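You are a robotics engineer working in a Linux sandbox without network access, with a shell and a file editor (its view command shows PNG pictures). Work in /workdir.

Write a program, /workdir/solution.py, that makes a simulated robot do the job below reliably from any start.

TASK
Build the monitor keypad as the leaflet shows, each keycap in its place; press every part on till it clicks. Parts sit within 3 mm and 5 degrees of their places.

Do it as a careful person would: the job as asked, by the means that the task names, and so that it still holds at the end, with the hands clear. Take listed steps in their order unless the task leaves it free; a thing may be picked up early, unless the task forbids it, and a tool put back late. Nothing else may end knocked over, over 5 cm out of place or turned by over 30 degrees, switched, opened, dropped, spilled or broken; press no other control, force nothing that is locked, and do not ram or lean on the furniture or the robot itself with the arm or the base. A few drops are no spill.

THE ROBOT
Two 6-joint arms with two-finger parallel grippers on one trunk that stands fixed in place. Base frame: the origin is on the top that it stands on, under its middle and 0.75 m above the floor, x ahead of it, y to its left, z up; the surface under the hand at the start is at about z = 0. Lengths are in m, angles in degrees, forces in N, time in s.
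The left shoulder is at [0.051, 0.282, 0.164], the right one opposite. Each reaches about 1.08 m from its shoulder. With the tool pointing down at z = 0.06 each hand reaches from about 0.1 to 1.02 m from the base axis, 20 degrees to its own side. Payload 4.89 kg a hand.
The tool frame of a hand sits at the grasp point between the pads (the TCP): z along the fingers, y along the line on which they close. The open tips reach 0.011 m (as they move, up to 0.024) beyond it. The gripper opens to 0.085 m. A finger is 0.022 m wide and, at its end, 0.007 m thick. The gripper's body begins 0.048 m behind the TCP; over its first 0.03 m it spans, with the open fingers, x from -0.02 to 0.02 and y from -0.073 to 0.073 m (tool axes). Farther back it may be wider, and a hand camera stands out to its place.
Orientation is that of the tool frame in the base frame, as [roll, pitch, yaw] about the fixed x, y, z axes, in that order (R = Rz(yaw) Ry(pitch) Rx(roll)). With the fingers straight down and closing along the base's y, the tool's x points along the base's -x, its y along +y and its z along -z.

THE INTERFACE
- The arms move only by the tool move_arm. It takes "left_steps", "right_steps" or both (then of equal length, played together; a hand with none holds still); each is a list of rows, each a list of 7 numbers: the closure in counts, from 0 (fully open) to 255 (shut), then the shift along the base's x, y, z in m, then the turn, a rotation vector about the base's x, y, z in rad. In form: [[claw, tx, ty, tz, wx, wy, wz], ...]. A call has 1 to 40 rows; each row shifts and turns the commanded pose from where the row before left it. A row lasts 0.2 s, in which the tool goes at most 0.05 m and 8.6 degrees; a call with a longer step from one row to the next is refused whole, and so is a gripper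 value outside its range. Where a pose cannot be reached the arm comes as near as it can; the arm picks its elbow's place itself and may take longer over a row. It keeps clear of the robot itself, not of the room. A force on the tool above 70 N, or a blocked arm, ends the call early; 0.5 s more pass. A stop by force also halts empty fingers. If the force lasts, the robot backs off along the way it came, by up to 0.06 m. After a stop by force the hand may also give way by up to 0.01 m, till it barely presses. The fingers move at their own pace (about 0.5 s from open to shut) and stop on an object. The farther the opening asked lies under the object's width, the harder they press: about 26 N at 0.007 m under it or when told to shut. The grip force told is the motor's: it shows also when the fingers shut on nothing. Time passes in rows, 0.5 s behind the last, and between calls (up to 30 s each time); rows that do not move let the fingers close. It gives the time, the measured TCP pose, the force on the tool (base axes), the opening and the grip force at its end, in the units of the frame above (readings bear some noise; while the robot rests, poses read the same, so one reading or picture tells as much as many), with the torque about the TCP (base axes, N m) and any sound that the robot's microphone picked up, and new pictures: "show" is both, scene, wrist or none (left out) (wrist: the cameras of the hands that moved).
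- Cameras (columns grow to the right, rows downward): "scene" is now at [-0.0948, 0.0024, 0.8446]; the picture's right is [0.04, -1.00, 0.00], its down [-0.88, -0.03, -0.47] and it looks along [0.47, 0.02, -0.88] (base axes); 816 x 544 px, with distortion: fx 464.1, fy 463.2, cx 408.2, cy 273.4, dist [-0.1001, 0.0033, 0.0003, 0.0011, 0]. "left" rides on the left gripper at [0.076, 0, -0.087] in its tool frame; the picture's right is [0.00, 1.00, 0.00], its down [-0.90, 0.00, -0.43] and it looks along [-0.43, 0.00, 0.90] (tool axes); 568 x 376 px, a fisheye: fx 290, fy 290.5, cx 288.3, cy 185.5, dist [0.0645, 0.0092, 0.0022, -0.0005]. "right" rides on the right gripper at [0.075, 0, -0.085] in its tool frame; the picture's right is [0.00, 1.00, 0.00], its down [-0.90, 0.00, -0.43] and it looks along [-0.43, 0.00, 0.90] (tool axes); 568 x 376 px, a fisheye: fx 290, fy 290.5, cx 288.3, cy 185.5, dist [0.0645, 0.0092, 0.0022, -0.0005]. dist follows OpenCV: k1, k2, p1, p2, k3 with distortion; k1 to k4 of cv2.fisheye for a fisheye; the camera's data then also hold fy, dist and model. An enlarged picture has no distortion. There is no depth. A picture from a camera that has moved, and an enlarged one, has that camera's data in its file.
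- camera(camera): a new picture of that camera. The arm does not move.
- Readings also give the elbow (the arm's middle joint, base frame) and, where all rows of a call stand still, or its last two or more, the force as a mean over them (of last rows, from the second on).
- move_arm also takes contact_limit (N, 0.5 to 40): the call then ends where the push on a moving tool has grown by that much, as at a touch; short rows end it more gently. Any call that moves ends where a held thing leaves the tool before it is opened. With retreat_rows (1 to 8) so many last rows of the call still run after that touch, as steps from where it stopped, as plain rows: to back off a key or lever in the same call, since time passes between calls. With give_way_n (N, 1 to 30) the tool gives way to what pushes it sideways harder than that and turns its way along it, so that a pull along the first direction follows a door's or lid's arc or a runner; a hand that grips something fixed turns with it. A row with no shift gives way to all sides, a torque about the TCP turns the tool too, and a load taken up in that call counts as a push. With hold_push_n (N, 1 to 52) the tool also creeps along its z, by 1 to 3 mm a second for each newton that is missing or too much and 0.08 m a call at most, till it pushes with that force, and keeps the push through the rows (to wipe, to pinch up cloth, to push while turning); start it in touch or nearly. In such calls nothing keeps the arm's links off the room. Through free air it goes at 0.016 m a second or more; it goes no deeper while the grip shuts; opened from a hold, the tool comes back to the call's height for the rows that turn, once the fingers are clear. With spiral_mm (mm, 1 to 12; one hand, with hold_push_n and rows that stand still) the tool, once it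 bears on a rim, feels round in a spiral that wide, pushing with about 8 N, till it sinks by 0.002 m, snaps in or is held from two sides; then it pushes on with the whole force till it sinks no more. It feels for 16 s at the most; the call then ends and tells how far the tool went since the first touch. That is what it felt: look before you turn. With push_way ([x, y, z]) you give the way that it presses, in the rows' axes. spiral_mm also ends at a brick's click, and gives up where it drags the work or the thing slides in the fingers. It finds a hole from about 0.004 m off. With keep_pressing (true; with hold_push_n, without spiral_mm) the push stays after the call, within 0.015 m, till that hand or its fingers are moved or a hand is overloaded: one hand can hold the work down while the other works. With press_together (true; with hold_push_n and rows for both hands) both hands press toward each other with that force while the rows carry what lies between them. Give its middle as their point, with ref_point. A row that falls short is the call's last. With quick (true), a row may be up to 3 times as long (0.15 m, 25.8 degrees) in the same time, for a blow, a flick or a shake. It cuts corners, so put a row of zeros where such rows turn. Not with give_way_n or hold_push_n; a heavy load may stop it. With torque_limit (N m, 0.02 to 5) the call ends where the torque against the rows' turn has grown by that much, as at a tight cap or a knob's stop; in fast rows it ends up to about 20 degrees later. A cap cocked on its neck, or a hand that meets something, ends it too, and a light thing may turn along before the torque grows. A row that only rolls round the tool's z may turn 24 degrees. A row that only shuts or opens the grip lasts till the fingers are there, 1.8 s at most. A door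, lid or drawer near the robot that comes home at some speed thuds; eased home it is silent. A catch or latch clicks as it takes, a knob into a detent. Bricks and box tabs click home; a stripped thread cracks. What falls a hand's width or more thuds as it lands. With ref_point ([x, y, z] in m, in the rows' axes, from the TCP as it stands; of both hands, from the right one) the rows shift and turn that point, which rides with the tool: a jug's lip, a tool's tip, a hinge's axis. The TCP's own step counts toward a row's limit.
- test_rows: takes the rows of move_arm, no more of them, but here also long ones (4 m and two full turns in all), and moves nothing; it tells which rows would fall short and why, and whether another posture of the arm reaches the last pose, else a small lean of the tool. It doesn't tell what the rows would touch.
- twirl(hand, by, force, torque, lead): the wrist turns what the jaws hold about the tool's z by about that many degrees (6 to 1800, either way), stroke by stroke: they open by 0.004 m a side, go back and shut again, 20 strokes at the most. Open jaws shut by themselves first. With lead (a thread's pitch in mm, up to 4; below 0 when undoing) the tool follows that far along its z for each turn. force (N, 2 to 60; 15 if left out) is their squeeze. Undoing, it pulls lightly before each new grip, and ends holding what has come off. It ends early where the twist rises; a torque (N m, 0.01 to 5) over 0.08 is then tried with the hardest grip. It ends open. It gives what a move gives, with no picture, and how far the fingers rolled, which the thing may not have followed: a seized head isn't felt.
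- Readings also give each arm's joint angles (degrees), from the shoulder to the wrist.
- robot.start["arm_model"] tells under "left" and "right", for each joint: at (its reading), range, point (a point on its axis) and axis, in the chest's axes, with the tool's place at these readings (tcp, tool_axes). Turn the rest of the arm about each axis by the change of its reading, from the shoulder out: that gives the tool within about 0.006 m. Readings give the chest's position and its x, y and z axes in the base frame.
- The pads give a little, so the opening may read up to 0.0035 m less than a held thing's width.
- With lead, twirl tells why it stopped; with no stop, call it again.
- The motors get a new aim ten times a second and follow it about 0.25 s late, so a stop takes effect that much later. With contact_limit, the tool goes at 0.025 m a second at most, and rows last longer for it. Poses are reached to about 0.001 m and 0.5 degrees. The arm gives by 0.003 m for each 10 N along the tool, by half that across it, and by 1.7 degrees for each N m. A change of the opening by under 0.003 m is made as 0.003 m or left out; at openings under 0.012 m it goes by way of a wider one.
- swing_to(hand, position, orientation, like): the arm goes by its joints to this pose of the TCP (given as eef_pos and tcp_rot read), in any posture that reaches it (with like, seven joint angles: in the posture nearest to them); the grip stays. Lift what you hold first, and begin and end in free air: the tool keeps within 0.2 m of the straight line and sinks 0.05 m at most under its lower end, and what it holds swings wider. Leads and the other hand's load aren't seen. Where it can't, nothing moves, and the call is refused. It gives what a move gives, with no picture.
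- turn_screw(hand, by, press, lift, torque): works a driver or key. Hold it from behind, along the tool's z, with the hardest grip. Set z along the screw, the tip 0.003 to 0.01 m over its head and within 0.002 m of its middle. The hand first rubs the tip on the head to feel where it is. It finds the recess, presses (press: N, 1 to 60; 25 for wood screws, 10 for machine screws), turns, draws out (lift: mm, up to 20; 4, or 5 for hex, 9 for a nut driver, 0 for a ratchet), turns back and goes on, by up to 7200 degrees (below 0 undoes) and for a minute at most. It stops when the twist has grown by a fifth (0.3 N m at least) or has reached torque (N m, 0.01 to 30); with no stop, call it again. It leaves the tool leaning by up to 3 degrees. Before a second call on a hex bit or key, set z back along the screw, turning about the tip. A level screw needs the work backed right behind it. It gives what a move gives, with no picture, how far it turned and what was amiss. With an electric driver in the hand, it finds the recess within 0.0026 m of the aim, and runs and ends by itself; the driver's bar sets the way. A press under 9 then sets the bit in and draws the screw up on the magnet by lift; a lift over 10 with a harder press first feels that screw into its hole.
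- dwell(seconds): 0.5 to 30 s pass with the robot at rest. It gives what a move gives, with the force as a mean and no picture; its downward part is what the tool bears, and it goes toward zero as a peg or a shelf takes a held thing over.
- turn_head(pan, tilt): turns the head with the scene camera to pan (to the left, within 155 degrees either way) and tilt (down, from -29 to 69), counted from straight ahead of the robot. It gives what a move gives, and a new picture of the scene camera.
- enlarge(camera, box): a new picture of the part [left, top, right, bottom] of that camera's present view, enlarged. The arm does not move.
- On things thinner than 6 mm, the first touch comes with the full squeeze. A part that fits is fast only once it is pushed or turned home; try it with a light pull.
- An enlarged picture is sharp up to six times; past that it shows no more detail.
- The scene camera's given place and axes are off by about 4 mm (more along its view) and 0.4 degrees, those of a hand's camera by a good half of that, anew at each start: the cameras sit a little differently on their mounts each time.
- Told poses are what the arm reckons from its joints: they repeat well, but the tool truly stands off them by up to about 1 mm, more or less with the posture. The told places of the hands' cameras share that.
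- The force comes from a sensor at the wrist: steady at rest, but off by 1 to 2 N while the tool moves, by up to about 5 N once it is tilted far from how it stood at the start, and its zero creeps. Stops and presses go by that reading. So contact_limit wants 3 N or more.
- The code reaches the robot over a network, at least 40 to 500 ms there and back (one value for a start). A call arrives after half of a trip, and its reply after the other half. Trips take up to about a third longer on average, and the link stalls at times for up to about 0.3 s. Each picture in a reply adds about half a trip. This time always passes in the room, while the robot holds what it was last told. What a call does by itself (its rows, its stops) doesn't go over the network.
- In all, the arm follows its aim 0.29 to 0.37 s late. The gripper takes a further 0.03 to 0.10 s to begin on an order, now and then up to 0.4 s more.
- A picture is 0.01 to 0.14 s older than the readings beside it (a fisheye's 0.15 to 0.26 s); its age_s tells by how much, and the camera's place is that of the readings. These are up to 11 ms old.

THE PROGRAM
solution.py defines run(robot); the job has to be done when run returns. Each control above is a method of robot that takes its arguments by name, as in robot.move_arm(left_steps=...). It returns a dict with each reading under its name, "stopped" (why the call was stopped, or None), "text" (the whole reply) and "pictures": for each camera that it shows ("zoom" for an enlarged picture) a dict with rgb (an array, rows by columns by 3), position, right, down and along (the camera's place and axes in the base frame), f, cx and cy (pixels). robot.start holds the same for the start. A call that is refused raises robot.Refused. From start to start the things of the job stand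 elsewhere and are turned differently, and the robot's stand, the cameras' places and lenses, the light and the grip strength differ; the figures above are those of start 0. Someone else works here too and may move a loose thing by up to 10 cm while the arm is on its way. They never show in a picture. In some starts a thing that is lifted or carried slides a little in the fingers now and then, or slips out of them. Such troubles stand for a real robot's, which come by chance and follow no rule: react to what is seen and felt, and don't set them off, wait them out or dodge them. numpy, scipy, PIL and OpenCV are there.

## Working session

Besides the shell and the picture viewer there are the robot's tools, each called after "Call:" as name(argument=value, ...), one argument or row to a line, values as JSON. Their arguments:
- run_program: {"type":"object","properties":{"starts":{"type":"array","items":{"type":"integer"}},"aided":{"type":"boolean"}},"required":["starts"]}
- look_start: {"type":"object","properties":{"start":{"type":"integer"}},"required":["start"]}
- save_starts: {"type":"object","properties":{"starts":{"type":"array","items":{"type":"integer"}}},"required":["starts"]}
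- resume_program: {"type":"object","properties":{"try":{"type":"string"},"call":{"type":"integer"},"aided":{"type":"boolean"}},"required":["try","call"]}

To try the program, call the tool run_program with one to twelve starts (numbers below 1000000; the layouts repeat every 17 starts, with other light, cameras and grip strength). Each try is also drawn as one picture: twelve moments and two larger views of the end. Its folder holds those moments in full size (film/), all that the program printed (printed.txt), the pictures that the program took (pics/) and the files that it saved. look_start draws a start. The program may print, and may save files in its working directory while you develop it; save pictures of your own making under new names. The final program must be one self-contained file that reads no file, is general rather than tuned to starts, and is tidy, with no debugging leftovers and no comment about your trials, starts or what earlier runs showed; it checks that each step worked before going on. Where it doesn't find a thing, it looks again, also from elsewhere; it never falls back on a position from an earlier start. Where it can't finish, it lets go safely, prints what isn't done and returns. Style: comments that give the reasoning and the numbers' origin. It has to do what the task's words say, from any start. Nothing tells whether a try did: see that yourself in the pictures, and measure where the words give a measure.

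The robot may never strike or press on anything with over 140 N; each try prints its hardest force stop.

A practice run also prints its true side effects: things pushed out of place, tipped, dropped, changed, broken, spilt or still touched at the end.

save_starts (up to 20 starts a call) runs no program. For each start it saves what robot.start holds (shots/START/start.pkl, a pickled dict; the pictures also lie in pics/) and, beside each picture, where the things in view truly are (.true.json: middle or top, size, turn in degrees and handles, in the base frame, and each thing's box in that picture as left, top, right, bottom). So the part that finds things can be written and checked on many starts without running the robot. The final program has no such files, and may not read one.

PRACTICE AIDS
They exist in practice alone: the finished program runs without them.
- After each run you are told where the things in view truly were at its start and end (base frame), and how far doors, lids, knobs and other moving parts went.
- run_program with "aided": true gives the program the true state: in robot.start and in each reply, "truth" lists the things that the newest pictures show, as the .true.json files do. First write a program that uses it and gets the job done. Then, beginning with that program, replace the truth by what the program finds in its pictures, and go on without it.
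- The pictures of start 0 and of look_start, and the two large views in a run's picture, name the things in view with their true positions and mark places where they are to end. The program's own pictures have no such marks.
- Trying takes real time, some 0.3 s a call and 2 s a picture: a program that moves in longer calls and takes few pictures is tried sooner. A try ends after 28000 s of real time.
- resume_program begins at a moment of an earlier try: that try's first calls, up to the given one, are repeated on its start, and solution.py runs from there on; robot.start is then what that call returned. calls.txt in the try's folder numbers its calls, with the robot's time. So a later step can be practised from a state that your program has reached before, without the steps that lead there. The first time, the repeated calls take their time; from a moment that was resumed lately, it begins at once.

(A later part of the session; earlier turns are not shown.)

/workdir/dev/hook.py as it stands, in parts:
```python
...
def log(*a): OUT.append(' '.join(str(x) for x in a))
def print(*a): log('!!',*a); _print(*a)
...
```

View /workdir/runs/024_start22/film.png

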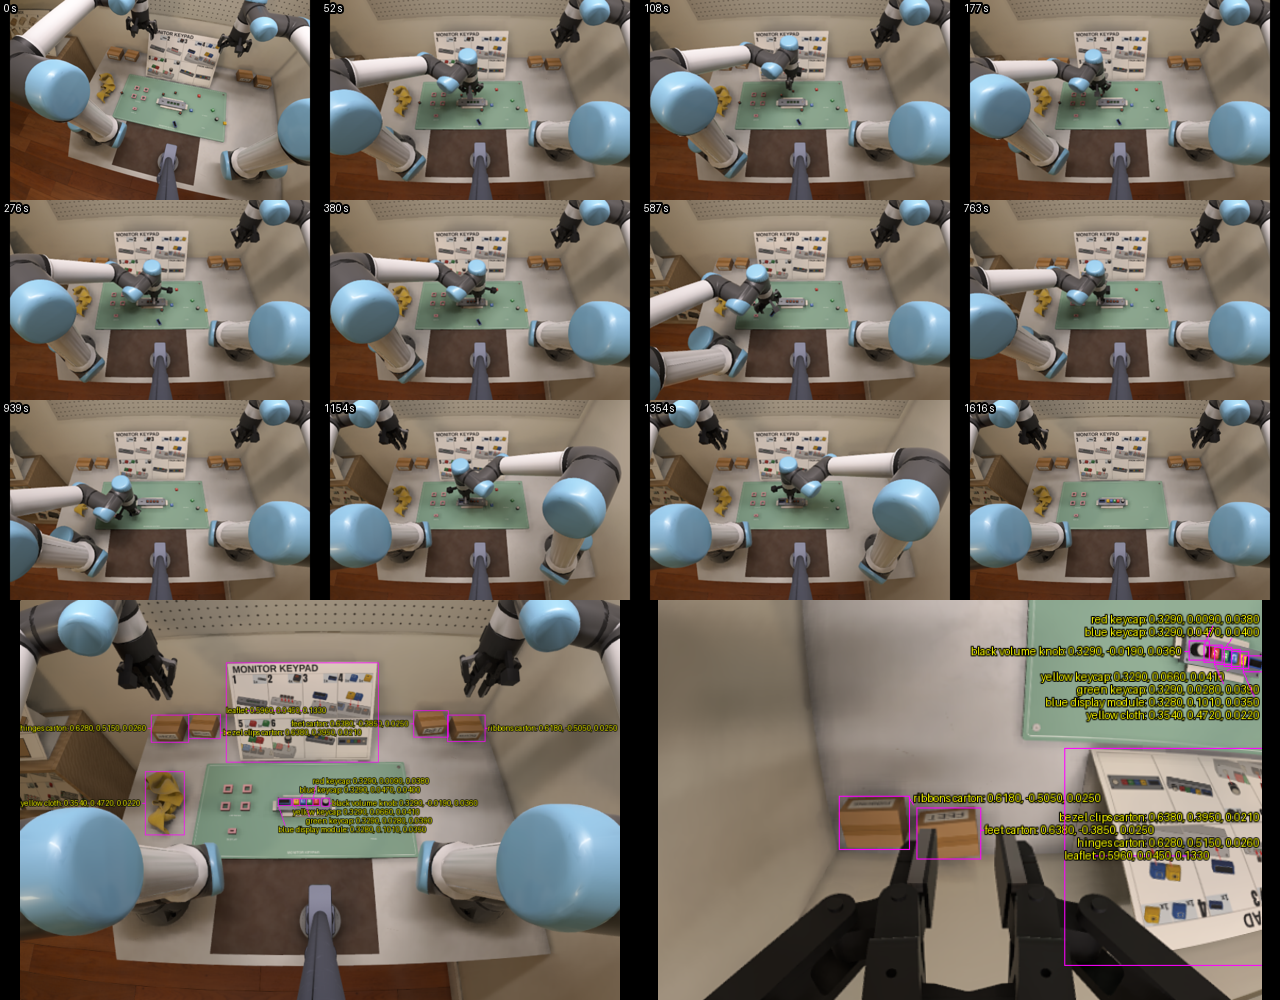

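```bash
cd /workdir; for f in runs/02[2-4]*/log.txt; do [ $f = runs/024_start22/log.txt ] && continue; awk -v f=$f '/^== /{on=($3=="keycap"); name=$2} on&&/in hand/{h=$0; sub(/.*in hand /,"",h)} on&&/push/{p=$0} on&&/tap/{print substr(f,6,11),name,"|",h,"|",p,"|",$0}' $f; done | sed 's/  */ /g' | cut -c1-230
```

```text
022_start38 yellow | d [ 0.8 -0.1 -1.4] rot [-0.8 2.4 0.2] edges 0.61 w 18.1 | push 3.0:2 2.0:2 2.0:3 1.9:5 2.0:4 | tap -> -0.9 1.4:3 1.4:3 4.1:-0* -0.9:3
022_start38 blue | d [ 0.1 -0.1 -1.8] rot [ 4. 1.8 -0.2] edges 0.68 w 18.5 | push 3.8:3 2.5:2 2.4:5 | tap -> -1.0 2.4:2 2.4:5 4.1:-1* -1.0:2
022_start38 green | d [-0.1 -0.2 -1.3] rot [4.5 3.4 0.1] edges 0.78 w 18.5 | push 1.4:3 1.3:5 | tap -> -1.1 1.8:2 4.3:-0* -1.1:2
022_start38 red | d [ 0.7 0.2 -0.7] rot [-1.6 1.9 -0.3] edges 0.66 w 18.1 | push 2.8:3 2.5:5 2.9:2 | tap -> -0.8 2.4:3 0.8:2 0.7:2 2.9:-1* -0.8:2
022_start40 yellow | d [-0.1 -0. 0. ] rot [-0.4 0.2 0.3] edges 0.64 w 18.0 | push 1.8:2 0.8:3 0.7:5 | tap -> -1.1 1.1:2 0.6:2 2.6:-1* -1.1:2
022_start40 blue | d [ 0.6 0.1 -1.8] rot [-1.1 1.7 -0.1] edges 0.65 w 18.0 | push 1.5:3 1.4:6 | tap -> -0.7 1.1:3 3.3:-0* -0.7:3
022_start40 green | d [-1. 0.2 1.6] rot [-2. 0.4 0. ] edges 0.69 w 18.0 | push 1.3:2 1.2:3 0.1:3 0.0:6 | tap -> -1.2 2.5:3 0.4:3 2.7:0* -1.1:2 -1.2:3 -1.2:3
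022_start40 red | d [-0.1 0.1 -1.6] rot [ 3.9 0.3 -0. ] edges 0.59 w 18.5 | push 3.3:2 2.3:2 2.1:6 | tap -> -1.0 2.4:3 4.1:0* -1.0:3
022_start42 yellow | d [ 1.1 0.2 -1. ] rot [-0.6 2.5 0.9] edges 0.68 w 17.9 | push 3.5:3 2.4:3 2.3:6 | tap -> -0.8 1.3:3 3.3:-0* -0.8:2
022_start42 blue | d [ 0.6 -0.1 -1.7] rot [-3.1 0.1 0.4] edges 0.67 w 17.9 | push 3.2:3 2.9:5 2.8:8 1.4:8 | tap -> -0.9 0.9:3 3.4:-1* -0.9:3
022_start42 green | d [-0.1 -0.1 -1.4] rot [-3.5 2.8 0.1] edges 0.64 w 17.9 | push 2.6:3 2.6:6 2.6:3 | tap -> -0.8 1.4:2 2.8:-0* -0.8:3
022_start42 red | d [-0.5 -0.3 -0.4] rot [ 4.9 0.9 -0.4] edges 0.66 w 18.5 | push 2.6:2 2.3:3 1.4:3 1.2:6 1.6:2 | tap -> -0.9 2.3:2 5.0:-0* -0.9:3
022_start43 yellow | d [ 0.2 0.4 -0.2] rot [-0.5 1.8 -0.8] edges 0.71 w 18.0 | push 1.7:2 1.6:5 | tap -> -0.6 2.0:2 3.3:-2* -0.6:2
022_start43 blue | d [ 0.5 0.3 -0.2] rot [-0.1 0.6 -0.5] edges 0.74 w 18.0 | push 2.8:2 2.4:4 | tap -> -0.8 2.1:2 4.1:-1* -0.8:2
022_start43 green | d [-0.7 -0.1 -0.4] rot [ 5.8 0.1 -0.1] edges 0.72 w 18.4 | push 0.8:2 -0.5:3 -0.7:5 | tap -> -0.8 4.0:-1* -0.8:2
022_start43 red | d [ 0.4 0.3 -1.2] rot [ 2.5 0.7 -0.2] edges 0.64 w 18.0 | push 1.8:2 1.8:3 1.7:6 | tap -> -0.8 1.9:2 2.0:6 4.3:0* -0.8:3
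022_start45 blue | d [ 0.6 0.2 -1.5] rot [-1.2 2. 0.5] edges 0.68 w 17.8 | push 2.2:2 2.1:3 2.1:5 | tap -> -0.9 2.0:2 0.4:2 2.6:-0* -0.9:2
022_start45 green | d [0.1 0.3 0. ] rot [-3. 2.3 -0.6] edges 0.67 w 17.8 | push 2.2:2 2.1:5 | tap -> -0.7 3.9:-1* -0.7:2
022_start45 red | d [ 0.7 0.1 -0.8] rot [1.1 3. 0.4] edges 0.59 w 17.8 | push 1.7:2 1.6:5 | tap -> -1.0 0.8:2 0.8:2 0.2:5 2.5:-0* -1.0:2
022_start47 yellow | d [ 0.4 0.2 -0.2] rot [-1.1 1.2 0.4] edges 0.77 w 18.1 | push 1.8:2 0.7:2 0.6:5 | tap -> -0.9 1.0:2 2.8:-0* -0.9:3
022_start47 blue | d [0.3 0.3 0.1] rot [-3. 1.4 -0. ] edges 0.74 w 18.1 | push 1.5:3 1.4:5 | tap -> -0.9 1.6:2 1.6:3 3.9:-0* -0.8:2 -0.9:5
022_start47 green | d [-1.4 0.1 0.3] rot [-4.7 1. 0.7] edges 0.65 w 18.1 | push 0.5:3 -0.9:3 -0.9:3 -1.0:5 | tap -> -1.0 1.4:3 3.2:-0* -1.0:3
022_start47 red | d [ 0.2 -0. -1.4] rot [ 2.4 2.2 -0. ] edges 0.62 w 18.1 | push 1.6:2 1.5:6 | tap -> -1.1 1.0:3 3.8:-0* -1.1:3 -1.1:3
023_start1/ yellow | d [ 0.6 -0.1 -0.5] rot [0.9 1.9 0. ] edges 0.62 w 18.2 | push 1.9:2 1.7:5 | tap -> -1.1 1.4:3 3.6:-1* -1.1:2
023_start1/ blue | d [ 0.1 -0. -1.5] rot [ 3.9 1.1 -0.4] edges 0.63 w 18.5 | push 1.3:3 1.2:6 | tap -> -1.4 1.4:2 2.4:-0* -1.4:5
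023_start1/ green | d [ 0. -0.2 -0.2] rot [1.2 2.8 0.3] edges 0.70 w 18.2 | push 0.8:2 0.8:3 0.7:5 0.7:3 | tap -> -1.0 0.9:2 2.6:-0* -1.0:2
023_start1/ red | d [-1.1 -0. 0.2] rot [ 3. 0.6 -0.3] edges 0.63 w 18.2 | push 0.8:2 0.8:6 | tap -> -0.9 1.8:3 1.8:3 4.3:-0* -0.9:3
023_start3/ yellow | d [-0.8 -0.2 -1.8] rot [ 8.5 0.1 -0.2] edges 0.59 w 18.4 | push 2.9:3 2.8:3 2.8:6 | tap -> -0.6 2.5:3 2.5:3 5.2:-0* -0.6:3
023_start3/ blue | d [-0.9 -0.2 -1.5] rot [ 7. 0.8 -0.8] edges 0.64 w 18.4 | push 3.1:3 3.1:5 3.0:8 1.3:6 | tap -> -0.3 2.1:2 4.2:0* -0.2:2 -0.3:4
023_start3/ green | d [-0.9 -0.2 0.1] rot [ 6.5 0.6 -0.2] edges 0.67 w 18.4 | push 1.4:3 0.2:3 0.1:6 0.3:2 | tap -> -0.7 1.9:3 2.0:2 4.3:0* -0.7:2 -0.7:3
023_start3/ red | d [-1.1 0.4 0. ] rot [-5.8 0.2 -0.4] edges 0.59 w 18.4 | push 1.8:3 1.2:3 -0.2:4 -0.2:4 -0.3:7 -0.1:2 | tap -> -0.8 1.5:4 1.7:2 3.4:0* -0.8:3
023_start42 yellow | d [-0.5 -0.3 -1.3] rot [ 7.7 1.7 -0.4] edges 0.56 w 18.5 | push 2.2:3 1.0:4 0.8:6 | tap -> -0.7 1.8:3 3.9:-0* -0.7:2
023_start42 blue | d [-0.8 0.4 0.1] rot [-6.1 1.5 0.4] edges 0.62 w 17.9 | push 1.0:4 0.9:6 | tap -> -0.8 1.4:2 1.3:3 3.0:-1* -0.8:2
023_start42 green | d [-0.9 -0.2 -0.4] rot [ 7.4 0.7 -0.3] edges 0.70 w 18.5 | push 1.6:3 1.6:7 | tap -> -1.0 1.1:3 3.4:-1* -1.0:3
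023_start42 red | d [0.4 0.3 0.1] rot [-1.1 2.1 -0.6] edges 0.60 w 17.9 | push 3.1:2 3.1:3 3.1:6 1.8:6 | tap -> -1.2 1.9:2 1.8:3 1.8:3 0.3:2 2.3:-0* -1.2:2
023_start45 yellow | d [ 0.7 0.5 -1.4] rot [-4.8 0.7 -0.8] edges 0.73 w 17.8 | push 1.8:2 1.5:4 | tap -> -0.9 1.3:2 4.0:-1*
023_start45 blue | d [ 0.4 -0.1 -1.7] rot [-2.7 1.1 0.6] edges 0.67 w 17.8 | push 1.2:2 1.2:5 | tap -> -0.9 0.8:2 3.2:-1*
023_start45 green | d [ 0.3 0.1 -1.4] rot [ 1.3 3.7 -0.5] edges 0.74 w 17.8 | push 2.8:2 2.8:4 2.8:2 | tap -> -0.7 1.9:2 4.0:-2*
023_start45 red | d [ 0.1 -0.2 -0.3] rot [-0.5 2.2 0.8] edges 0.58 w 17.8 | push 1.6:2 1.4:5 | tap -> -1.1 3.9:-1* -1.1:2
024_start24 yellow | d [ 0.4 -0.2 -0. ] rot [1.3 3.5 0.9] edges 0.79 w 18.1 | push 2.0:2 1.0:3 0.9:5(-1,-2) | tap -> -1.4 1.0:3 2.3:-0* -1.4:3
024_start24 blue | d [-1.2 -0. -0. ] rot [ 4.5 0.9 -0.5] edges 0.66 w 18.5 | push 2.2:2 2.2:5(-0,-2) | tap -> -1.0 2.2:3 3.5:-0* -1.0:3
024_start24 green | d [ 0.4 0. -0. ] rot [-0.4 4. 0.8] edges 0.70 w 18.1 | push 1.1:2 1.1:3 0.9:5 | tap -> -1.1 0.9:2 3.3:-0* -1.1:2
024_start24 red | d [-1. 0. -0.] rot [-4.5 1. -0. ] edges 0.66 w 18.5 | push 3.1:3 2.0:3 2.0:6 | tap -> -0.6 2.6:2 2.6:3 3.8:-0* -0.6:3(-1,2)
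024_start27 yellow | d [-1.8 -0.3 -0.1] rot [7.5 1.9 0.1] edges 0.68 w 18.4 | push 1.9:2 1.9:6 | tap -> -1.0 1.3:3 3.7:-0* -1.0:3
024_start27 blue | d [-1. 0. -0.] rot [ 2.4 0.4 -0.3] edges 0.70 w 18.0 | push 1.4:3 0.3:3 0.3:4 0.2:6 0.3:4 | tap -> -1.0 1.8:2 1.7:4 3.5:0* -1.0:2
024_start27 green | d [-1.3 -0.3 -0. ] rot [ 7.4 2. -0. ] edges 0.74 w 18.4 | push 2.6:2 2.3:3 2.1:6(-2,1) | tap -> -1.2 1.6:3 3.3:-0* -1.2:3
024_start27 red | d [-1.3 0. -0. ] rot [ 2.9 1.3 -0. ] edges 0.52 w 18.0 | push 0.7:3 0.6:4 0.2:6(1,2) 0.5:2 | tap -> -1.1 2.0:2 1.8:3 2.0:2 4.1:0* -1.1:3
024_start46 yellow | d [0.2 0.3 1.8] rot [-5.8 0.4 -0.2] edges 0.69 w 18.5 | push 0.7:3 0.7:6 | tap -> -0.8 2.1:3 4.3:0* -0.8:3
024_start46 blue | d [-1.4 -0.3 -0. ] rot [ 5.8 2. -0.3] edges 0.69 w 18.2 | push 3.2:2 3.1:3 3.1:6 3.1:8(-2,-1) 3.1:11(-2,-1) | tap -> -1.0 1.7:2 3.8:0* -1.0:3
024_start46 green | d [-1.8 0.2 -0. ] rot [-6.5 1.9 -0.1] edges 0.74 w 18.5 | push 2.9:3 2.9:6 2.7:7 | tap -> 3.2 5.0:2 5.0:3 4.9:3 4.1:2 4.1:3 4.1:3 3.8:2 3.2:2
024_start46 green | d [-0.8 -0.1 -0. ] rot [ 6.7 3. -0.2] edges 0.72 w 18.5 | push 0.5:2 0.4:4 0.3:6 | tap -> -1.0 0.8:2 2.9:-0* -1.0:3
024_start46 red | d [-0.2 -0.3 -2.3] rot [ 9.8 1.3 -0.1] edges 0.63 w 18.5 | push 0.9:3 0.7:6 | tap -> -1.2 1.2:3 3.4:1* -1.0:2 -1.2:6(-1,2) -0.9:2
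024_start48 blue | d [-0.9 0.2 -0. ] rot [ 3. -0.8 -0.9] edges 0.67 w 18.0 | push 1.3:2 1.4:5(-2,0) | tap -> -0.8 2.3:2 3.8:-1*
024_start48 green | d [-1.1 0.4 -0. ] rot [-3.1 3.2 -0.1] edges 0.62 w 18.0 | push 1.5:2 1.5:5(-3,0) | tap -> -0.7 2.3:2 2.3:2 5.1:-1* -0.7:3
024_start48 red | d [ 0.3 0. -0. ] rot [1.6 1.1 0.6] edges 0.54 w 18.0 | push 1.9:5 | tap -> -0.7 2.1:2 4.0:-1* -0.7:3
024_start49 yellow | d [-0.3 -0.2 -0. ] rot [ 4. 3.8 -0.6] edges 0.70 w 18.3 | push 2.2:3 2.2:6 | tap -> -1.0 2.3:2 3.7:-1* -1.0:2
024_start49 blue | d [ 0.5 -0. -0. ] rot [0.8 0.4 0.7] edges 0.71 w 18.0 | push 2.1:4 2.0:7 2.2:2 | tap -> -0.9 2.0:3 4.7:-0* -0.9:2
024_start49 green | d [-0.7 0.3 -0. ] rot [-3.5 2.7 -0.7] edges 0.65 w 18.0 | push 0.7:2(-2,1) 0.5:5 | tap -> -1.0 1.5:2 3.4:-0* -1.0:3
024_start49 red | d [-0.8 0.1 -0. ] rot [-6.9 1.7 0. ] edges 0.62 w 18.3 | push 2.2:2 1.4:3(-2,-1) 1.4:3(-2,-1) 1.3:5(-3,-1) 1.3:3(-3,-1) | tap -> -1.1 1.8:2 1.8:2 4.5:-0* -1.1:2
```

```bash
cd /workdir; awk '/^== /{on=($2=="display")} on' runs/023_start42/log.txt | cut -c1-600; echo; awk '/^== /{on=($2=="display")} on' runs/022_start45/log.txt | cut -c1-300; cat src/30_view.py src/35_paint.py
```

```text
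== display picture 69
   left sees display [218.1  32.6  14.2] tilt 0 fit 1.74 merit 0.32 off [-5.5  1.1]
   took w 16.0 crowd 0.04 held [-0.   0.   6.6] close fit 1.49 0.20 settle [ 0.5 -0.3 -1.3] tilt 0.4
!! display: dropped on purpose
== display picture 72
survey t=580 ye(230,-285)0.41 bl(247,-163)0.43 re(427,-212)0.28 kn(278,-305)0.30 gr(332,-334)0.14 di(327,67)0.23 heaps 4
   left sees display [323.5  63.9  13.4] tilt 39 fit 1.65 merit 0.31 off [-3.4 -3.6]
   shifting grip: yaw 10 lean -12 -> 27 cost 0.20 crowd 0.07 open 42
   took w 36.1 crowd 0.07 held [-0.4  0.1  6.1] close fit 1.19 0.28 settle [ 0.3  0.1 -0.4] tilt 39.7
   set down at [352.3 103.6  31.4]
   left sees display [350.4 104.9  14.2] tilt 0 fit 0.91 merit 0.18 off [ 0.8 -0. ]
   took w 16.0 crowd 0.00 held [0.1 0.  7.2] close fit 1.47 0.19 settle [ 0.3  0.5 -1. ] tilt 0.5
   in hand d [ 0.5  0.3 -0.7] rot [-0.1  0.1  0.1] edges 0.67 w 16.0
   in hand d [ 0.6 -0.1 -1. ] rot [0.2 1.2 0.4] edges 0.72 w 16.0
   in hand d [ 0.6 -0.  -0.7] rot [0.2 1.7 0.6] edges 0.76 w 16.0
   in hand d [-0.1 -0.   0.2] rot [0.3 1.7 0.6] edges 0.69 w 16.0
   in hand d [ 0.3 -0.1 -0.4] rot [0.6 1.9 0.6] edges 0.71 w 16.0
!! display: it does not go in
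   set down at [351.3 102.2  32.2]
== display picture 94
   left sees display [351.2 102.6  14.2] tilt 0 fit 1.75 merit 0.33 off [ 1.7 -1.1]
   took w 16.0 crowd 0.00 held [-0.3  0.   6.9] close fit 1.60 0.32 settle [ 0.3  0.  -0.8] tilt 0.4
   in hand d [ 0.3  0.3 -0.7] rot [0.3 0.8 0.6] edges 0.67 w 16.0
   in hand d [ 0.7 -0.1 -1. ] rot [0.7 1.9 0.4] edges 0.73 w 16.0
   in hand d [ 0.4 -0.  -0.6] rot [0.7 2.2 0.4] edges 0.72 w 16.0
   in hand d [ 0.3 -0.1 -0.4] rot [1.2 2.5 0.6] edges 0.69 w 16.0
   in hand d [-0.3  0.   0.5] rot [1.1 2.3 0.4] edges 0.73 w 16.0
!! display: it does not go in
   set down at [349.8 102.8  31.2]
== display picture 107
   left sees display [350.7 102.7  14.2] tilt 0 fit 1.65 merit 0.28 off [ 1.3 -0.9]
   took w 16.0 crowd 0.00 held [0.2 0.  7.2] close fit 1.50 0.24 settle [ 0.3  0.  -0.6] tilt 1.2
   in hand d [-0.   0.2 -0.3] rot [1.2 0.4 0.5] edges 0.67 w 16.0
   push 5.7:2 4.9:4 4.6:5 4.0:8 3.9:9 3.2:9 2.8:10 2.3:13 2.2:14 -1.0:9* -1.0:3
   inspect [-0.3 -0.2  0.7] [ 0.1 -0.4 -0.7] fit 1.71 merit 0.40

== display picture 36
   left sees display [233.7 -39.5  14.1] tilt 0 fit 1.71 merit 0.30 off [-7.5 -1.7]
   took w 16.1 crowd 0.00 held [-0.1  0.   6.5] close fit 1.62 0.30 settle [ 0.8  0.2 -1.9] tilt 0.6
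   in hand d [ 0.4  0.4 -0.8] rot [-0.5 -0.4  0.1] edges 0.67 w 16.1
   in hand d [-0.2  0.   0.4] rot [-0.4 -0.2 -0.2] edges 0.64 w 16.1
   in hand d [ 0.2 -0.1 -0.4] rot [-0.2 -0.4 -0.1] edges 0.65 w 16.1
   push 5.4:3 5.1:5 4.9:5 4.7:8 4.7:11 4.7:14 4.6:16 4.5:18 4.4:21 4.3:24 4.8:2 6.3:2 5.2:4 4.9:5 4.8:6 4.7:8 4.7:11 4.9:13 4.9:16 4.8:19 4.7:21 4.6:24 6.5:2 5.3:4 5.0:5 4.8:6 4.8:8 4.8:11 4.8:13 4.7:16 4.6:18 0.2:10*
   inspect [-0.5 -0.  -0.2] [0.5 0.  0.3] fit 1.83 merit 0.42

# ---------------------------------------------------------------- pictures and fitting


def camera_pose(picture):
    axes = np.array([picture["right"], picture["down"], picture["along"]], float).T
    return pose(Rotation.from_matrix(axes).as_matrix(), 1000 * np.asarray(picture["position"]))


class View:
    """An enlarged picture, which is a pinhole camera's. `mount` corrects the camera's told pose."""

    def __init__(self, picture, mount=None, told=None):
        self.rgb = np.asarray(picture["rgb"], np.float32)
        self.told = camera_pose(picture) if told is None else told
        self.f, self.centre = picture["f"], np.array([picture["cx"], picture["cy"]])
        self.size = np.array(self.rgb.shape[1::-1])
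        # The root evens out the grain and lifts the faint edges between dark faces.
        self.tones = cv2.GaussianBlur(np.sqrt(self.rgb + 4), (0, 0), 1.0)
        self.set_mount(np.eye(4) if mount is None else mount)

    def set_mount(self, mount):
        self.pose = self.told @ mount
        self.eye = self.pose[:3, 3]

    def project(self, points):
        local = (np.asarray(points, float) - self.eye) @ self.pose[:3, :3]
        return self.f * local[..., :2] / local[..., 2:] + self.centre

    def on_level(self, pixel, z):
        ray = self.pose[:3, :3] @ np.r_[(pixel - self.centre) / self.f, 1]
        return self.eye + ray * (z - self.eye[2]) / ray[2]

    def scale(self, point):
        """Pixels to the millimetre at that point."""
        return self.f / ((point - self.eye) @ self.pose[:3, 2])

    def inside(self, pixels, margin=0):
        return ((pixels > margin) & (pixels < self.size - 1 - margin)).all(-1)


def match_edges(view, shape, place, reach, hiding=()):
    """Pairs the shape's visible edge points with the nearest edges of the picture, up to
    `reach` mm away. Gives the points, the lines' normals and places, and the weights."""
    points, ways = shape.visible_edges(apply(inverse(place), view.eye))
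    world = apply(place, points)
    scale = view.scale(apply(place, shape.middle))
    span = max(3.0, reach * scale)
    pixels = view.project(world)
    along = view.project(world + 0.1 * ways @ place[:3, :3].T) - pixels
    keep = view.inside(pixels, span + 2) & (np.linalg.norm(along, axis=1) > 0.025 * scale)
    for other, other_place in hiding:
        back = inverse(other_place)
        keep &= ~other.hides(apply(back, world), apply(back, view.eye))
    points, pixels, along = points[keep], pixels[keep], unit(along[keep])
    normals = along[:, ::-1] * [1, -1]
    if not len(points):
        return points, normals, np.zeros(0), np.zeros(0)
    step = max(0.5, span / 16)
    offsets = np.arange(-np.ceil(span / step) - 2, np.ceil(span / step) + 3) * step
    lines = pixels[:, None] + offsets[:, None] * normals[:, None]
    profile = sum(cv2.remap(view.tones, np.float32(lines + side * scale * along[:, None]), None,
                            cv2.INTER_LINEAR, borderMode=cv2.BORDER_REPLICATE)
                  for side in (-0.3, -0.15, 0, 0.15, 0.3)) / 5
    slope = np.linalg.norm(profile[:, 2:] - profile[:, :-2], axis=2) / (2 * step)
    left, mid, right = slope[:, :-2], slope[:, 1:-1], slope[:, 2:]
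    floor = 0.03 + np.percentile(slope, 35) * 2
    # Strength counts only up to a point, so that a faint edge nearby beats a bold one far off.
    merit = mid ** 2 / (mid ** 2 + floor ** 2) * (mid >= left) * (mid > right)
    best = (merit * mid ** 0.25 * np.exp(-(offsets[2:-2] / span) ** 2)).argmax(1)
    at = np.arange(len(points)), best
    peak = (left[at] - right[at]) / (2 * np.minimum(left[at] - 2 * mid[at] + right[at], -1e-6))
    found = offsets[2:-2][best] + np.clip(peak, -1, 1) * step
    return points, normals, (pixels * normals).sum(1) + found, merit[at] ** 2


def fit_edges(views, shape, place, reaches=(1.6, 1.0, 0.6, 0.35, 0.35), prior=None, hiding=()):
    """Moves the shape till its edges lie on those of the pictures. `prior` is the expected pose
    with its spread along and about the shape's own axes. Gives the pose and the share of the
    edges that the pictures bear out."""
    centre = pose(at=shape.middle)
    expected, spread = prior or (place, [30] * 6)
    stiffness = 1 / np.asarray(spread, float)
    support = 0.0
    for reach in reaches:
        matches = [(view, *match_edges(view, shape, place, reach, hiding)) for view in views]
        if sum(len(m[1]) for m in matches) < 12:
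            return place, 0.0
        for _ in range(3):
            rows, errors, weights, limits = [], [], [], []
            for view, points, normals, lines, weight in matches:
                to_camera = inverse(view.pose) @ place
                local = apply(to_camera, points)
                flat = (normals * local[:, :2]).sum(1) / local[:, 2]
                pull = np.c_[normals, -flat] @ to_camera[:3, :3]
                rows.append(np.c_[pull, np.radians(np.cross(points - shape.middle, pull))])
                errors.append(((lines - normals @ view.centre) / view.f - flat) * local[:, 2])
                weights.append(weight)
                limits.append(np.maximum(reach / 4, 0.6 * local[:, 2] / view.f))
            rows, errors, limits = np.vstack(rows), np.hstack(errors), np.hstack(limits)
            weights = np.hstack(weights) / (1 + (errors / limits) ** 2) ** 2
            support = np.mean(weights > 0.15)
            # Neighbouring samples share their errors: each counts as good to four times the limit.
            weights = weights / (4 * limits) ** 2
            off = inverse(place @ centre) @ expected @ centre
            off = np.r_[off[:3, 3], rotvec(off[:3, :3])]
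            step = np.linalg.solve((rows.T * weights) @ rows + np.diag(stiffness ** 2),
                                   (rows.T * weights) @ errors + stiffness ** 2 * off)
            place = place @ centre @ twist(step) @ inverse(centre)
    return place, support


def paint(view, shape, place, corner, zoom, size):
    """The shape as the view would show it, as numbers of its colours (from 1; 0 is the ground).
    The drawing begins at pixel `corner` of the view and has `zoom` pixels to each of its own."""
    eye = apply(inverse(place), view.eye)
    labels = np.zeros((size, size), np.uint8)
    # The solids are stacked, so the order of their heights is also their order in depth.
    for solid in sorted(shape.solids, key=lambda s: -max(s.levels[0] - eye[2], eye[2] - s.levels[1])):
        if solid.flat and solid.normals[0] @ eye < solid.offsets[0]:
            continue
        outline = np.int32(16 * zoom * (view.project(apply(place, solid.corners)) - corner))
        cv2.fillConvexPoly(labels, cv2.convexHull(outline), 1 + shape.colours.index(solid.colour), shift=4)
    return labels
```

```bash
cd /workdir; cat src/20_shapes.py src/36_find.py src/37_survey.py; cat dev/stress.py dev/showlog.py
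```

```text
# ---------------------------------------------------------------- shapes


def rectangle(w, d=None, at=(0, 0)):
    return np.array([[1, 1], [-1, 1], [-1, -1], [1, -1]]) * [w / 2, (d or w) / 2] + at


def circle(diameter, at=(0, 0), sides=24):
    a = np.arange(sides) * 2 * np.pi / sides
    return np.c_[np.cos(a), np.sin(a)] * diameter / 2 + at


class Solid:
    """A convex body through outlines at rising heights; a single outline makes a flat mark."""

    def __init__(self, colour, *rings, underside=False):
        self.colour, self.flat = colour, len(rings) == 1
        n = len(rings[0][1])
        self.corners = np.vstack([np.c_[outline, np.full(n, z)] for z, outline in rings])
        self.levels = rings[0][0], rings[-1][0]
        ring = np.arange(n)
        if self.flat:
            self.faces = [ring[::-1] if underside else ring]
        else:
            self.faces = [ring[::-1], ring + n * (len(rings) - 1)]
            self.faces += [np.array([i, (i + 1) % n, (i + 1) % n + n, i + n]) + n * k
                           for k in range(len(rings) - 1) for i in range(n)]
        self.normals = unit([np.cross(self.corners[f], self.corners[np.roll(f, -1)]).sum(0)
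                             for f in self.faces])
        self.offsets = np.array([m @ self.corners[f[0]] for m, f in zip(self.normals, self.faces)])

    def edge_samples(self, pitch):
        """Rows of: point, direction, both adjoining normals, and 1 on a rounded side, whose
        edges show only as its outline."""
        sides = {}
        for normal, face in zip(self.normals, self.faces):
            for i, j in zip(face, np.roll(face, -1)):
                sides.setdefault((min(i, j), max(i, j)), []).append(normal)
        rows = []
        for (i, j), normals in sides.items():
            a, b = self.corners[i], self.corners[j]
            rounded = not self.flat and len(self.faces[0]) > 8 and a[2] != b[2]
            count = max(1, int(np.linalg.norm(b - a) / pitch))
            for s in (np.arange(count) + 1) / (count + 1):
                rows.append([*(a + s * (b - a)), *unit(b - a), *normals[0], *normals[-1], rounded])
        return np.array(rows, float)

    def hides(self, points, eye):
        """Which of the points lie behind this body, seen from the eye."""
        height = points @ self.normals.T - self.offsets + 0.05
        rate = (eye - points) @ self.normals.T
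        with np.errstate(divide="ignore", invalid="ignore"):
            crossing = -height / rate
        enter = np.where(rate < 0, crossing, 0).max(1)
        leave = np.where(rate >= 0, crossing, 1).min(1)
        return np.maximum(enter, 0) < leave

    def distance(self, points):
        """Distance from the body: exact in front of a face, too small beyond an edge."""
        return (points @ self.normals.T - self.offsets).max(-1)


class Shape:
    """Solids stacked along z, with the origin in the middle of the underside."""

    def __init__(self, solids, symmetry=1, pitch=1.0):
        self.solids, self.symmetry = solids, symmetry
        self.bodies = [s for s in solids if not s.flat]
        self.corners = np.vstack([s.corners for s in self.bodies or solids])
        self.middle = (self.corners.min(0) + self.corners.max(0)) / 2
        self.radius = np.linalg.norm(self.corners - self.middle, axis=1).max()
        self.edges = np.vstack([s.edge_samples(pitch) for s in solids])
        self.colours = sorted({s.colour for s in solids})

    def visible_edges(self, eye):
        points, to_eye = self.edges[:, :3], eye - self.edges[:, :3]
        first = (self.edges[:, 6:9] * to_eye).sum(1) > 0
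        second = (self.edges[:, 9:12] * to_eye).sum(1) > 0
        seen = np.where(self.edges[:, 12] > 0, first ^ second, first | second)
        seen[seen] = ~self.hides(points[seen], eye)
        return self.edges[seen, :3], self.edges[seen, 3:6]

    def hides(self, points, eye):
        hidden = np.zeros(len(points), bool)
        for body in self.bodies:
            hidden |= body.hides(points, eye)
        return hidden

    def distance(self, points):
        return np.min([body.distance(points) for body in self.bodies], axis=0)


def box(colour, size, at=(0, 0, 0)):
    outline = rectangle(size[0], size[1], at[:2])
    return Solid(colour, (at[2], outline), (at[2] + size[2], outline))


# Colours as log brightness, log red/green and log blue/green, less those of the green board in the
# same picture, which takes out the light and the camera's cast. Each has a mean and a spread.
PART_COLOURS = {
    "black": ((-1.2, 0.24, 0.04), (0.33, 0.09, 0.10)),
    "white": ((0.1, 0.26, 0.0), (0.38, 0.07, 0.11)),
    "silver": ((0.05, 0.29, 0.05), (0.35, 0.05, 0.07)),
    "orange": ((-0.65, 0.93, -0.38), (0.38, 0.16, 0.22)),
    "gold": ((-0.5, 0.5, -0.6), (0.45, 0.12, 0.25)),
    "navy": ((-0.7, -0.07, 0.5), (0.35, 0.08, 0.14)),
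    "yellow": ((-0.45, 0.46, -1.05), (0.38, 0.08, 0.28)),
    "blue": ((-0.6, -0.2, 0.57), (0.35, 0.10, 0.13)),
    "green": ((-0.8, -0.4, -0.46), (0.35, 0.11, 0.13)),
    "red": ((-0.7, 1.17, -0.05), (0.35, 0.18, 0.12)),
}
PART_COLOURS.update({"dim " + c: (np.subtract(PART_COLOURS[c][0], (0.5, 0, 0)), (0.5, 0.2, 0.3)) for c in CAPS})
# With the share that each takes of the surroundings.
GROUND_COLOURS = [
    (0.5, (-0.1, 0.01, 0.0), (0.3, 0.04, 0.06)),      # board
    (0.3, (-0.05, 0.26, 0.09), (0.3, 0.04, 0.06)),    # table, case and its nest
    (0.03, (-0.2, 0.52, 0.13), (0.4, 0.06, 0.06)),    # pink holders
    (0.05, (-0.8, 0.45, 0.0), (0.25, 0.05, 0.06)),    # the robot's brown pad
]
TELLING_COLOURS = {"switch": ("black", "orange"), "display": ("navy",), "knob": ("black",),
                   **{c: (c,) for c in CAPS}}
SURE = 3.0  # no single pixel counts for more than this log ratio
# Tilts about a side's edge at which the parts come to rest or lean; the fit finds the rest.
TILTS = (0, 25, 55, 86, 110, 138, 180)


def log_colour(rgb):
    logs = np.log(rgb + 6)
    return np.stack([logs.mean(-1), logs[..., 0] - logs[..., 1], logs[..., 2] - logs[..., 1]], -1)


def board_colour(rgb):
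    """The green board's colour in this picture, or None if too little of it shows."""
    colours = log_colour(cv2.resize(rgb, None, fx=0.125, fy=0.125, interpolation=cv2.INTER_AREA))
    green = (colours[..., 1] < -0.05) & (colours[..., 1] > -0.4) & (np.abs(colours[..., 2] + 0.2) < 0.18)
    return np.median(colours[green], axis=0) if green.mean() > 0.1 else None


def density(colours, mean, spread):
    """A bell with long tails, for glare and coloured shadows."""
    far = (((colours - np.float32(mean)) / np.float32(spread)) ** 2).sum(-1)
    return (1 + far / 8) ** -5.5 / (15 * np.prod(spread))


def ground_density(colours):
    return 0.02 + sum(share * density(colours, *colour) for share, *colour in GROUND_COLOURS)


def evidence(rgb, board, names):
    """For each named colour, how much likelier every pixel is that colour than the surroundings.
    White is never sure, as the table looks much the same in a warm light."""
    colours = log_colour(rgb) - np.float32(board)
    ground = ground_density(colours)
    return [np.float32(np.clip(np.log(density(colours, *PART_COLOURS[n]) / ground), -SURE, 0.7 if n == "white" else SURE))
            for n in names]


def attitudes(shape, step):
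    """Rotations that cover the ways in which a part can lie."""
    axes = (X, Y) if shape.symmetry == 2 else (X,)
    for axis, tilt in itertools.product(axes, TILTS):
        level = tilt % 180 == 0
        if not level or axis is X:
            for yaw in np.arange(0, 360 / shape.symmetry if level else 360, step):
                yield turn(Z, yaw) @ turn(axis, tilt)


class Patch:
    """The surroundings of a point in a view, with the evidence for one shape's colours and edges."""

    def __init__(self, view, shape, near, radius, fineness):
        self.view, self.shape, self.fineness = view, shape, fineness
        self.zoom = fineness / view.scale(near)
        self.inner = 2 * int(1.15 * shape.radius * fineness) + 1
        self.size = self.inner + 2 * int(radius * fineness)
        self.corner = view.project(near) - self.size // 2 / self.zoom
        warp = np.c_[np.eye(2), -self.corner] * self.zoom
        soft = cv2.GaussianBlur(view.rgb, (0, 0), max(0.6, 0.4 / self.zoom))
        rgb = cv2.warpAffine(soft, warp, (self.size,) * 2, borderMode=cv2.BORDER_REPLICATE)
        shown = cv2.warpAffine(np.ones(soft.shape[:2], np.float32), warp, (self.size,) * 2) > 0.99
        self.maps = [m * shown for m in evidence(rgb, view.board, shape.colours)]
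        # Edges are far steeper than the soft shadows, which stay under 0.5 in root tones a mm.
        slope = sum(g ** 2 for g in np.gradient(np.sqrt(rgb + 4), axis=(0, 1))).sum(2) * fineness ** 2
        self.outlines = cv2.GaussianBlur(slope / (slope + 1), (0, 0), 0.5 * fineness) - 0.25

    def locate(self, place):
        """Where on its level the shape's middle is best put, and the evidence for it there."""
        middle = apply(place, self.shape.middle)
        corner = self.view.project(middle) - self.inner // 2 / self.zoom
        labels = paint(self.view, self.shape, place, corner, self.zoom, self.inner)
        borders = cv2.morphologyEx(labels, cv2.MORPH_GRADIENT, np.ones((2, 2))) > 0
        total = sum(cv2.matchTemplate(m, np.float32(labels == i + 1), cv2.TM_CCORR) for i, m in enumerate(self.maps))
        total += cv2.matchTemplate(self.outlines, np.float32(borders), cv2.TM_CCORR) * 5 * self.fineness
        _, score, _, at = cv2.minMaxLoc(total)
        return self.view.on_level(self.corner + (np.array(at) + self.inner // 2) / self.zoom, middle[2]), score

    def agreement(self, place):
        """The evidence within the shape's outline, less the edges there that the shape does not
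        account for, as a share of what an upright part could give."""
        labels = paint(self.view, self.shape, place, self.corner, self.zoom, self.size)
        total = sum(m[labels == i + 1].sum() for i, m in enumerate(self.maps))
        points, _ = self.shape.visible_edges(apply(inverse(place), self.view.eye))
        for pixel in (self.view.project(apply(place, points)) - self.corner) * self.zoom:
            cv2.circle(labels, np.int32(16 * pixel), int(16 * 1.3 * self.fineness), 0, -1, shift=4)
        total -= 2 * SURE * np.maximum(self.outlines[labels > 0], 0).sum()
        footprint = np.prod(np.ptp(self.shape.corners, axis=0)[:2])
        return total / (SURE * footprint * self.fineness ** 2)


def meeting_point(views, points):
    """The point nearest to the lines of sight through the points, one for each view. Their mean
    decides only what the lines leave open."""
    normal, aim = 0.02 * np.eye(3), 0.02 * np.mean(points, axis=0)
    for view, point in zip(views, points):
        ray = unit(point - view.eye)
        across = np.eye(3) - np.outer(ray, ray)
        normal, aim = normal + across, aim + across @ point
    return np.linalg.solve(normal, aim)


def guesses(patches, near, level, step):
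    """For each attitude, the best first, the places where the shape fits best: on that level by
    each view alone, since glare may mislead one of them, and by all views at any height."""
    shape, found = patches[0].shape, []
    for rot in attitudes(shape, step):
        place = pose(rot, near - rot @ shape.middle)
        place[2, 3] += level - apply(place, shape.corners)[:, 2].min()
        middles, scores = zip(*(patch.locate(place) for patch in patches))
        if len(patches) > 1:
            middles += (meeting_point([patch.view for patch in patches], middles),)
        found.append((sum(scores), [pose(rot, middle - rot @ shape.middle) for middle in middles]))
    return [places for _, places in sorted(found, key=lambda f: -f[0])]


def difference(shape, a, b):
    """The angle between two poses of a shape, given its symmetry."""
    return min(np.linalg.norm(rotvec(a[:3, :3].T @ b[:3, :3] @ turn(Z, 360 * k / shape.symmetry)))
               for k in range(shape.symmetry))


class Part:
    """A part that was seen, with its agreement in colour and in edges."""

    def __init__(self, kind, place, agreement=1.0, edges=1.0):
        self.kind, self.shape, self.place, self.fit = kind, SHAPES[kind], place, agreement + edges
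        # Colour alone is had by any large thing of that colour, and a quarter of the edges by chance.
        self.merit = np.clip(agreement + 0.2, 0, 0.7) * max(edges - 0.25, 0)

    @property
    def middle(self):
        return apply(self.place, self.shape.middle)

    @property
    def tilt(self):
        return angle(self.place[:3, 2], Z)

    def near(self, point, distance):
        return np.linalg.norm((self.middle - point)[:2]) < distance


def recognise(views, kind, near, radius, level, tries=8, fineness=2.0, step=12):
    """The part as it best explains the pictures near a point. Several unlike guesses are refined,
    as outlines alone can mislead; in a close race the upright one wins."""
    shape, tried, found = SHAPES[kind], [], []
    patches = [Patch(view, shape, near, radius, fineness) for view in views]
    for places in guesses(patches, near, level, step):
        if len(tried) < tries and all(difference(shape, places[0], other[0]) > 22 for other in tried):
            tried.append(places)
    for guess in itertools.chain(*tried):
        place, edges = fit_edges(views, shape, guess, (2.0, 1.5, 1.0, 0.7, 0.6, 0.6), (guess, [6] * 3 + [15] * 3))
        found.append(Part(kind, place, np.mean([patch.agreement(place) for patch in patches]), edges))
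    return max(found, key=lambda part: part.fit + 0.06 * (part.tilt < 7))


def overhead(views, place, half, fineness):
    """The plane z = 0 of a pose as seen from straight above, pieced together from the views."""
    axes = [np.arange(-h, h, 1 / fineness) for h in half]
    points = apply(place, np.stack(np.meshgrid(*axes, [0.0]), -1)[:, :, 0])
    picture = np.zeros(points.shape, np.float32)
    for view in views:
        pixels = np.float32(view.project(points))
        soft = cv2.GaussianBlur(view.rgb, (0, 0), 0.4 * view.scale(place[:3, 3]) / fineness)
        shown = view.inside(pixels)
        picture[shown] = cv2.remap(soft, pixels, None, cv2.INTER_LINEAR)[shown]
    return picture


def stencil(outlines, corner, size, fineness):
    """Draws (value, outline) pairs, one over the other."""
    picture = np.zeros(np.int32(np.multiply(size[::-1], fineness)), np.float32)
    for value, outline in outlines:
        cv2.fillConvexPoly(picture, np.int32((outline[:, :2] - corner) * fineness * 16), value, shift=4)
    return picture


def find_case(views):
    """The case's pose, and how well it fits, from the pattern that the case, its nest and the part
    holders make on the green board."""
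    fineness, half, corner = 0.5, 500, np.array([-260, -100])
    area = pose(at=(330, 0, PLATE - 5))
    redness = log_colour(overhead(views, area, (half, half), fineness))[..., 1] - views[0].board[1]
    pattern = stencil([(0.26, s.corners[:4]) for s in NEST + [CASE]] + [(0, hole) for hole in HOLES]
                      + [(0.45, s.corners[:4]) for s in HOLDERS], corner, (380, 190), fineness)
    found = []
    for yaw in range(-180, 180, 2):
        spin = cv2.getRotationMatrix2D((half * fineness,) * 2, yaw, 1)
        turned = cv2.warpAffine(np.clip(redness, 0, 0.5), spin, redness.shape, borderValue=0.26)
        _, score, _, at = cv2.minMaxLoc(cv2.matchTemplate(turned, pattern, cv2.TM_CCOEFF_NORMED))
        middle = np.array(at) / fineness - corner - half
        found.append((score, area @ pose(turn(Z, yaw)) @ pose(at=(*middle, 5))))
    return max(found, key=lambda f: f[0])


def colour_spots(view, level):
    """Pairs of a kind of part and a point on that level, where a small patch of its colours stands
    alone. Colour that goes on to two opposite sides belongs to an edge or to something large."""
    zoom = 0.7 / view.scale(view.on_level(view.size / 2, level))
    small = cv2.resize(view.rgb, None, fx=zoom, fy=zoom, interpolation=cv2.INTER_AREA)
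    ground = np.float32(ground_density(log_colour(small) - np.float32(view.board)) > 0.25)
    in_the_open = cv2.blur(ground, (45, 45)) > 0.55
    in_the_open &= view.inside(np.indices(ground.shape)[::-1].transpose(1, 2, 0) / zoom, 8 / zoom)
    sides = np.int32(np.round(circle(34, sides=16)))[:8]
    for kind, colours in TELLING_COLOURS.items():
        likely = np.clip(np.max(evidence(small, view.board, colours), axis=0) / SURE, 0, 1)
        share = cv2.blur(likely, (11, 11))
        beside = [np.minimum(*(ndimage.shift(share, s, order=0, mode="nearest") for s in (side, -side)))
                  for side in sides]
        alone = in_the_open & (share - 2 * np.max(beside, axis=0) > 0.07)
        smooth = cv2.GaussianBlur(share, (0, 0), 2)
        for row, column in zip(*np.nonzero(alone & (smooth == ndimage.maximum_filter(smooth, 17)))):
            yield kind, view.on_level((np.array([column, row]) + 0.5) / zoom, level)


def best_of(parts):
    """The sightings without those that are a poorer reading of the same thing."""
    kept = []
    for part in sorted(parts, key=lambda p: -p.fit):
        if part.merit > 0.04 and not any(other.near(part.middle, 14 if part.merit > 0.15 else 22)
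                                         for other in kept):
            kept.append(part)
    return kept


def find_heaps(views):
    """The yellow cloth as solids that hold it: its folds rise to about 75 mm in its middle."""
    half = np.array([300, 560])
    picture = overhead(views, pose(at=(380, 0, 0)), half, 0.5)
    yellow = np.max(evidence(picture, views[0].board, ("yellow", "gold")), axis=0) > 1.5
    labels, count = ndimage.label(ndimage.binary_opening(yellow, iterations=2))
    heaps = []
    for label in range(1, count + 1):
        points = 2.0 * np.argwhere(labels == label)[:, ::-1] - half + (380, 0)
        if len(points) > 500:
            outline = points[ConvexHull(points).vertices]
            heaps.append(Solid("cloth", (0, outline), (20, outline), (75, (outline + points.mean(0)) / 2)))
    return heaps


def align_plate(view, case, reach):
    """Shifts the case's pose till its holes and screws lie on the dark places of the picture.
    Heights are tried as well, since the camera's told place is least sure along its view."""
    def sharpened(picture):
        return picture - cv2.GaussianBlur(picture, (0, 0), 16)

    half = np.array([80, 22])
    pattern = sharpened(stencil([(-1, o) for o in HOLES + [s.corners for s in SCREWS.solids]], -half, 2 * half, 2))
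    found = []
    for rise in range(-10, 9, 2):
        plane = shifted(case, rise * Z)
        picture = sharpened(np.sqrt(overhead([view], plane, half + reach, 2).mean(2)))
        _, score, _, at = cv2.minMaxLoc(cv2.matchTemplate(picture, pattern, cv2.TM_CCOEFF_NORMED))
        found.append((score, plane @ pose(at=(*(np.array(at) / 2 - reach), 0))))
    rough = max(found, key=lambda f: f[0])[1]
    return fit_edges([view], SCREWS, rough, (2.5, 1.6, 1.0, 0.6, 0.35, 0.35), (rough, [5, 5, 5, 0.5, 0.5, 2]))


def calibrate(views, case):
    """The camera's error on its mount and the case's pose, from the screws as one hand sees them
    with its wrist turned three ways. The plate is level, and its height is known by touch."""
    matches = [match_edges(view, SCREWS, align_plate(view, case, 12)[0], 0.5) for view in views]

    def errors(x):
        out = [x[:6] * [0.1, 0.1, 0.1, 1.2, 1.2, 1.2], x[8:11] * [30, 100, 100]]
        for view, (points, normals, lines, weights) in zip(views, matches):
            view.set_mount(twist(x[:6]))
            pixels = view.project(apply(case @ twist(x[6:]), points))
            out.append(((pixels * normals).sum(1) - lines) / view.scale(case[:3, 3]) * np.sqrt(weights))
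        return np.hstack(out)

    fit = least_squares(errors, np.zeros(12), loss="soft_l1", f_scale=0.15)
    return twist(fit.x[:6]), case @ twist(fit.x[6:]), np.abs(fit.fun).mean()

# ---- stress: let parts fall on the way, to get them in every attitude
import random
_push=Job.push_in; DROPPED=set()
def push_in(j,step):
    if str(step) not in DROPPED and (step.kind!='switch' or step.x in WELLS[1:3]):
        DROPPED.add(str(step)); h=j.hand
        rnd=random.Random(str(step)+str(j.robot.start['left_eef_pos'])+SEED)
        spot=j.room.free_spot(np.array([rnd.uniform(250,420),h.sign*rnd.uniform(60,200),0]))
        for _ in range(20):
            rot=pointing_down(h.easy_yaw(spot)+rnd.uniform(-40,40))@turn(X,rnd.uniform(-45,45))@turn(Y,rnd.uniform(-20,45))
            p=pose(rot,(*spot[:2],rnd.uniform(55,75)))
            if h.reaches(*j.way(p,LOOKING)) and j.room.crowding([Grip(p,40)])[0]<0.1: break
        j.travel(p); h.set_opening(45); h.play([],3); h.go(shifted(h.pose,30*Z)); h.set_opening(0)
        raise Setback('dropped on purpose')
    return _push(j,step)
Job.push_in=push_in
SEED='a'
import sys; sys.path.insert(0,'/workdir/dev')
from vis import *
g=loadsrc('39'); globals().update(g)
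def mkview(p):
    rgb=cv2.imdecode(p['rgb'],1); t=p['told']
    v=View(dict(rgb=rgb,right=t[:3,0],down=t[:3,1],along=t[:3,2],position=t[:3,3]/1000,f=p['f'],cx=p['c'][0],cy=p['c'][1]))
    v.set_mount(inverse(v.told)@p['pose']); return v
WELLS=[-22+19.1*k for k in range(4)]
SH=dict(SHAPES); SH['case']=Shape([mark('dark',0.1,circle(4.0,(x,y),16)) for x in(-75,75) for y in(-17,17)]+[mark('dark',0,rectangle(16.1,at=(x,0))) for x in WELLS]+[mark('dark',0,rectangle(12,4.4,(-56,0)))])
if __name__=='__main__':
    L=pickle.load(open(sys.argv[1]+'/log.pkl','rb')); size=int(sys.argv[2]); cols=int(sys.argv[3]); sel=sys.argv[4:]
    ims=[]
    for i,(tag,p,items) in enumerate(L):
        if tag in sel or str(i) in sel:
            v=mkview(p); im=draw(g,v,[(SH[k],T) for k,T in items],None,size); cv2.putText(im,f'{i} {tag}',(3,14),0,.5,(0,255,255),1); ims.append(im)
    sheet(ims,cols)
```

```bash
cd /workdir; python3 dev/showlog.py runs/024_start46 500 3 hand >/dev/null; python3 - <<'E'
import pickle
L=pickle.load(open('/workdir/runs/024_start46/log.pkl','rb'))
print([(i,t[0],t[2][0][0] if t[2] else '') for i,t in enumerate(L) if t[0] in('hand','close')])
E
python3 dev/showlog.py runs/024_start46 520 3 56 57 62 63 68 69
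```

```text
[(23, 'close', 'switch'), (26, 'close', 'switch'), (27, 'hand', 'switch'), (32, 'close', 'switch'), (33, 'hand', 'switch'), (38, 'close', 'switch'), (39, 'hand', 'switch'), (44, 'close', 'switch'), (45, 'hand', 'switch'), (50, 'close', 'display'), (51, 'hand', 'display'), (56, 'close', 'yellow'), (57, 'hand', 'yellow'), (62, 'close', 'blue'), (63, 'hand', 'blue'), (68, 'close', 'green'), (69, 'hand', 'green'), (80, 'close', 'green'), (83, 'close', 'green'), (84, 'hand', 'green'), (89, 'close', 'red'), (90, 'hand', 'red'), (95, 'close', 'knob'), (96, 'hand', 'knob')]
```

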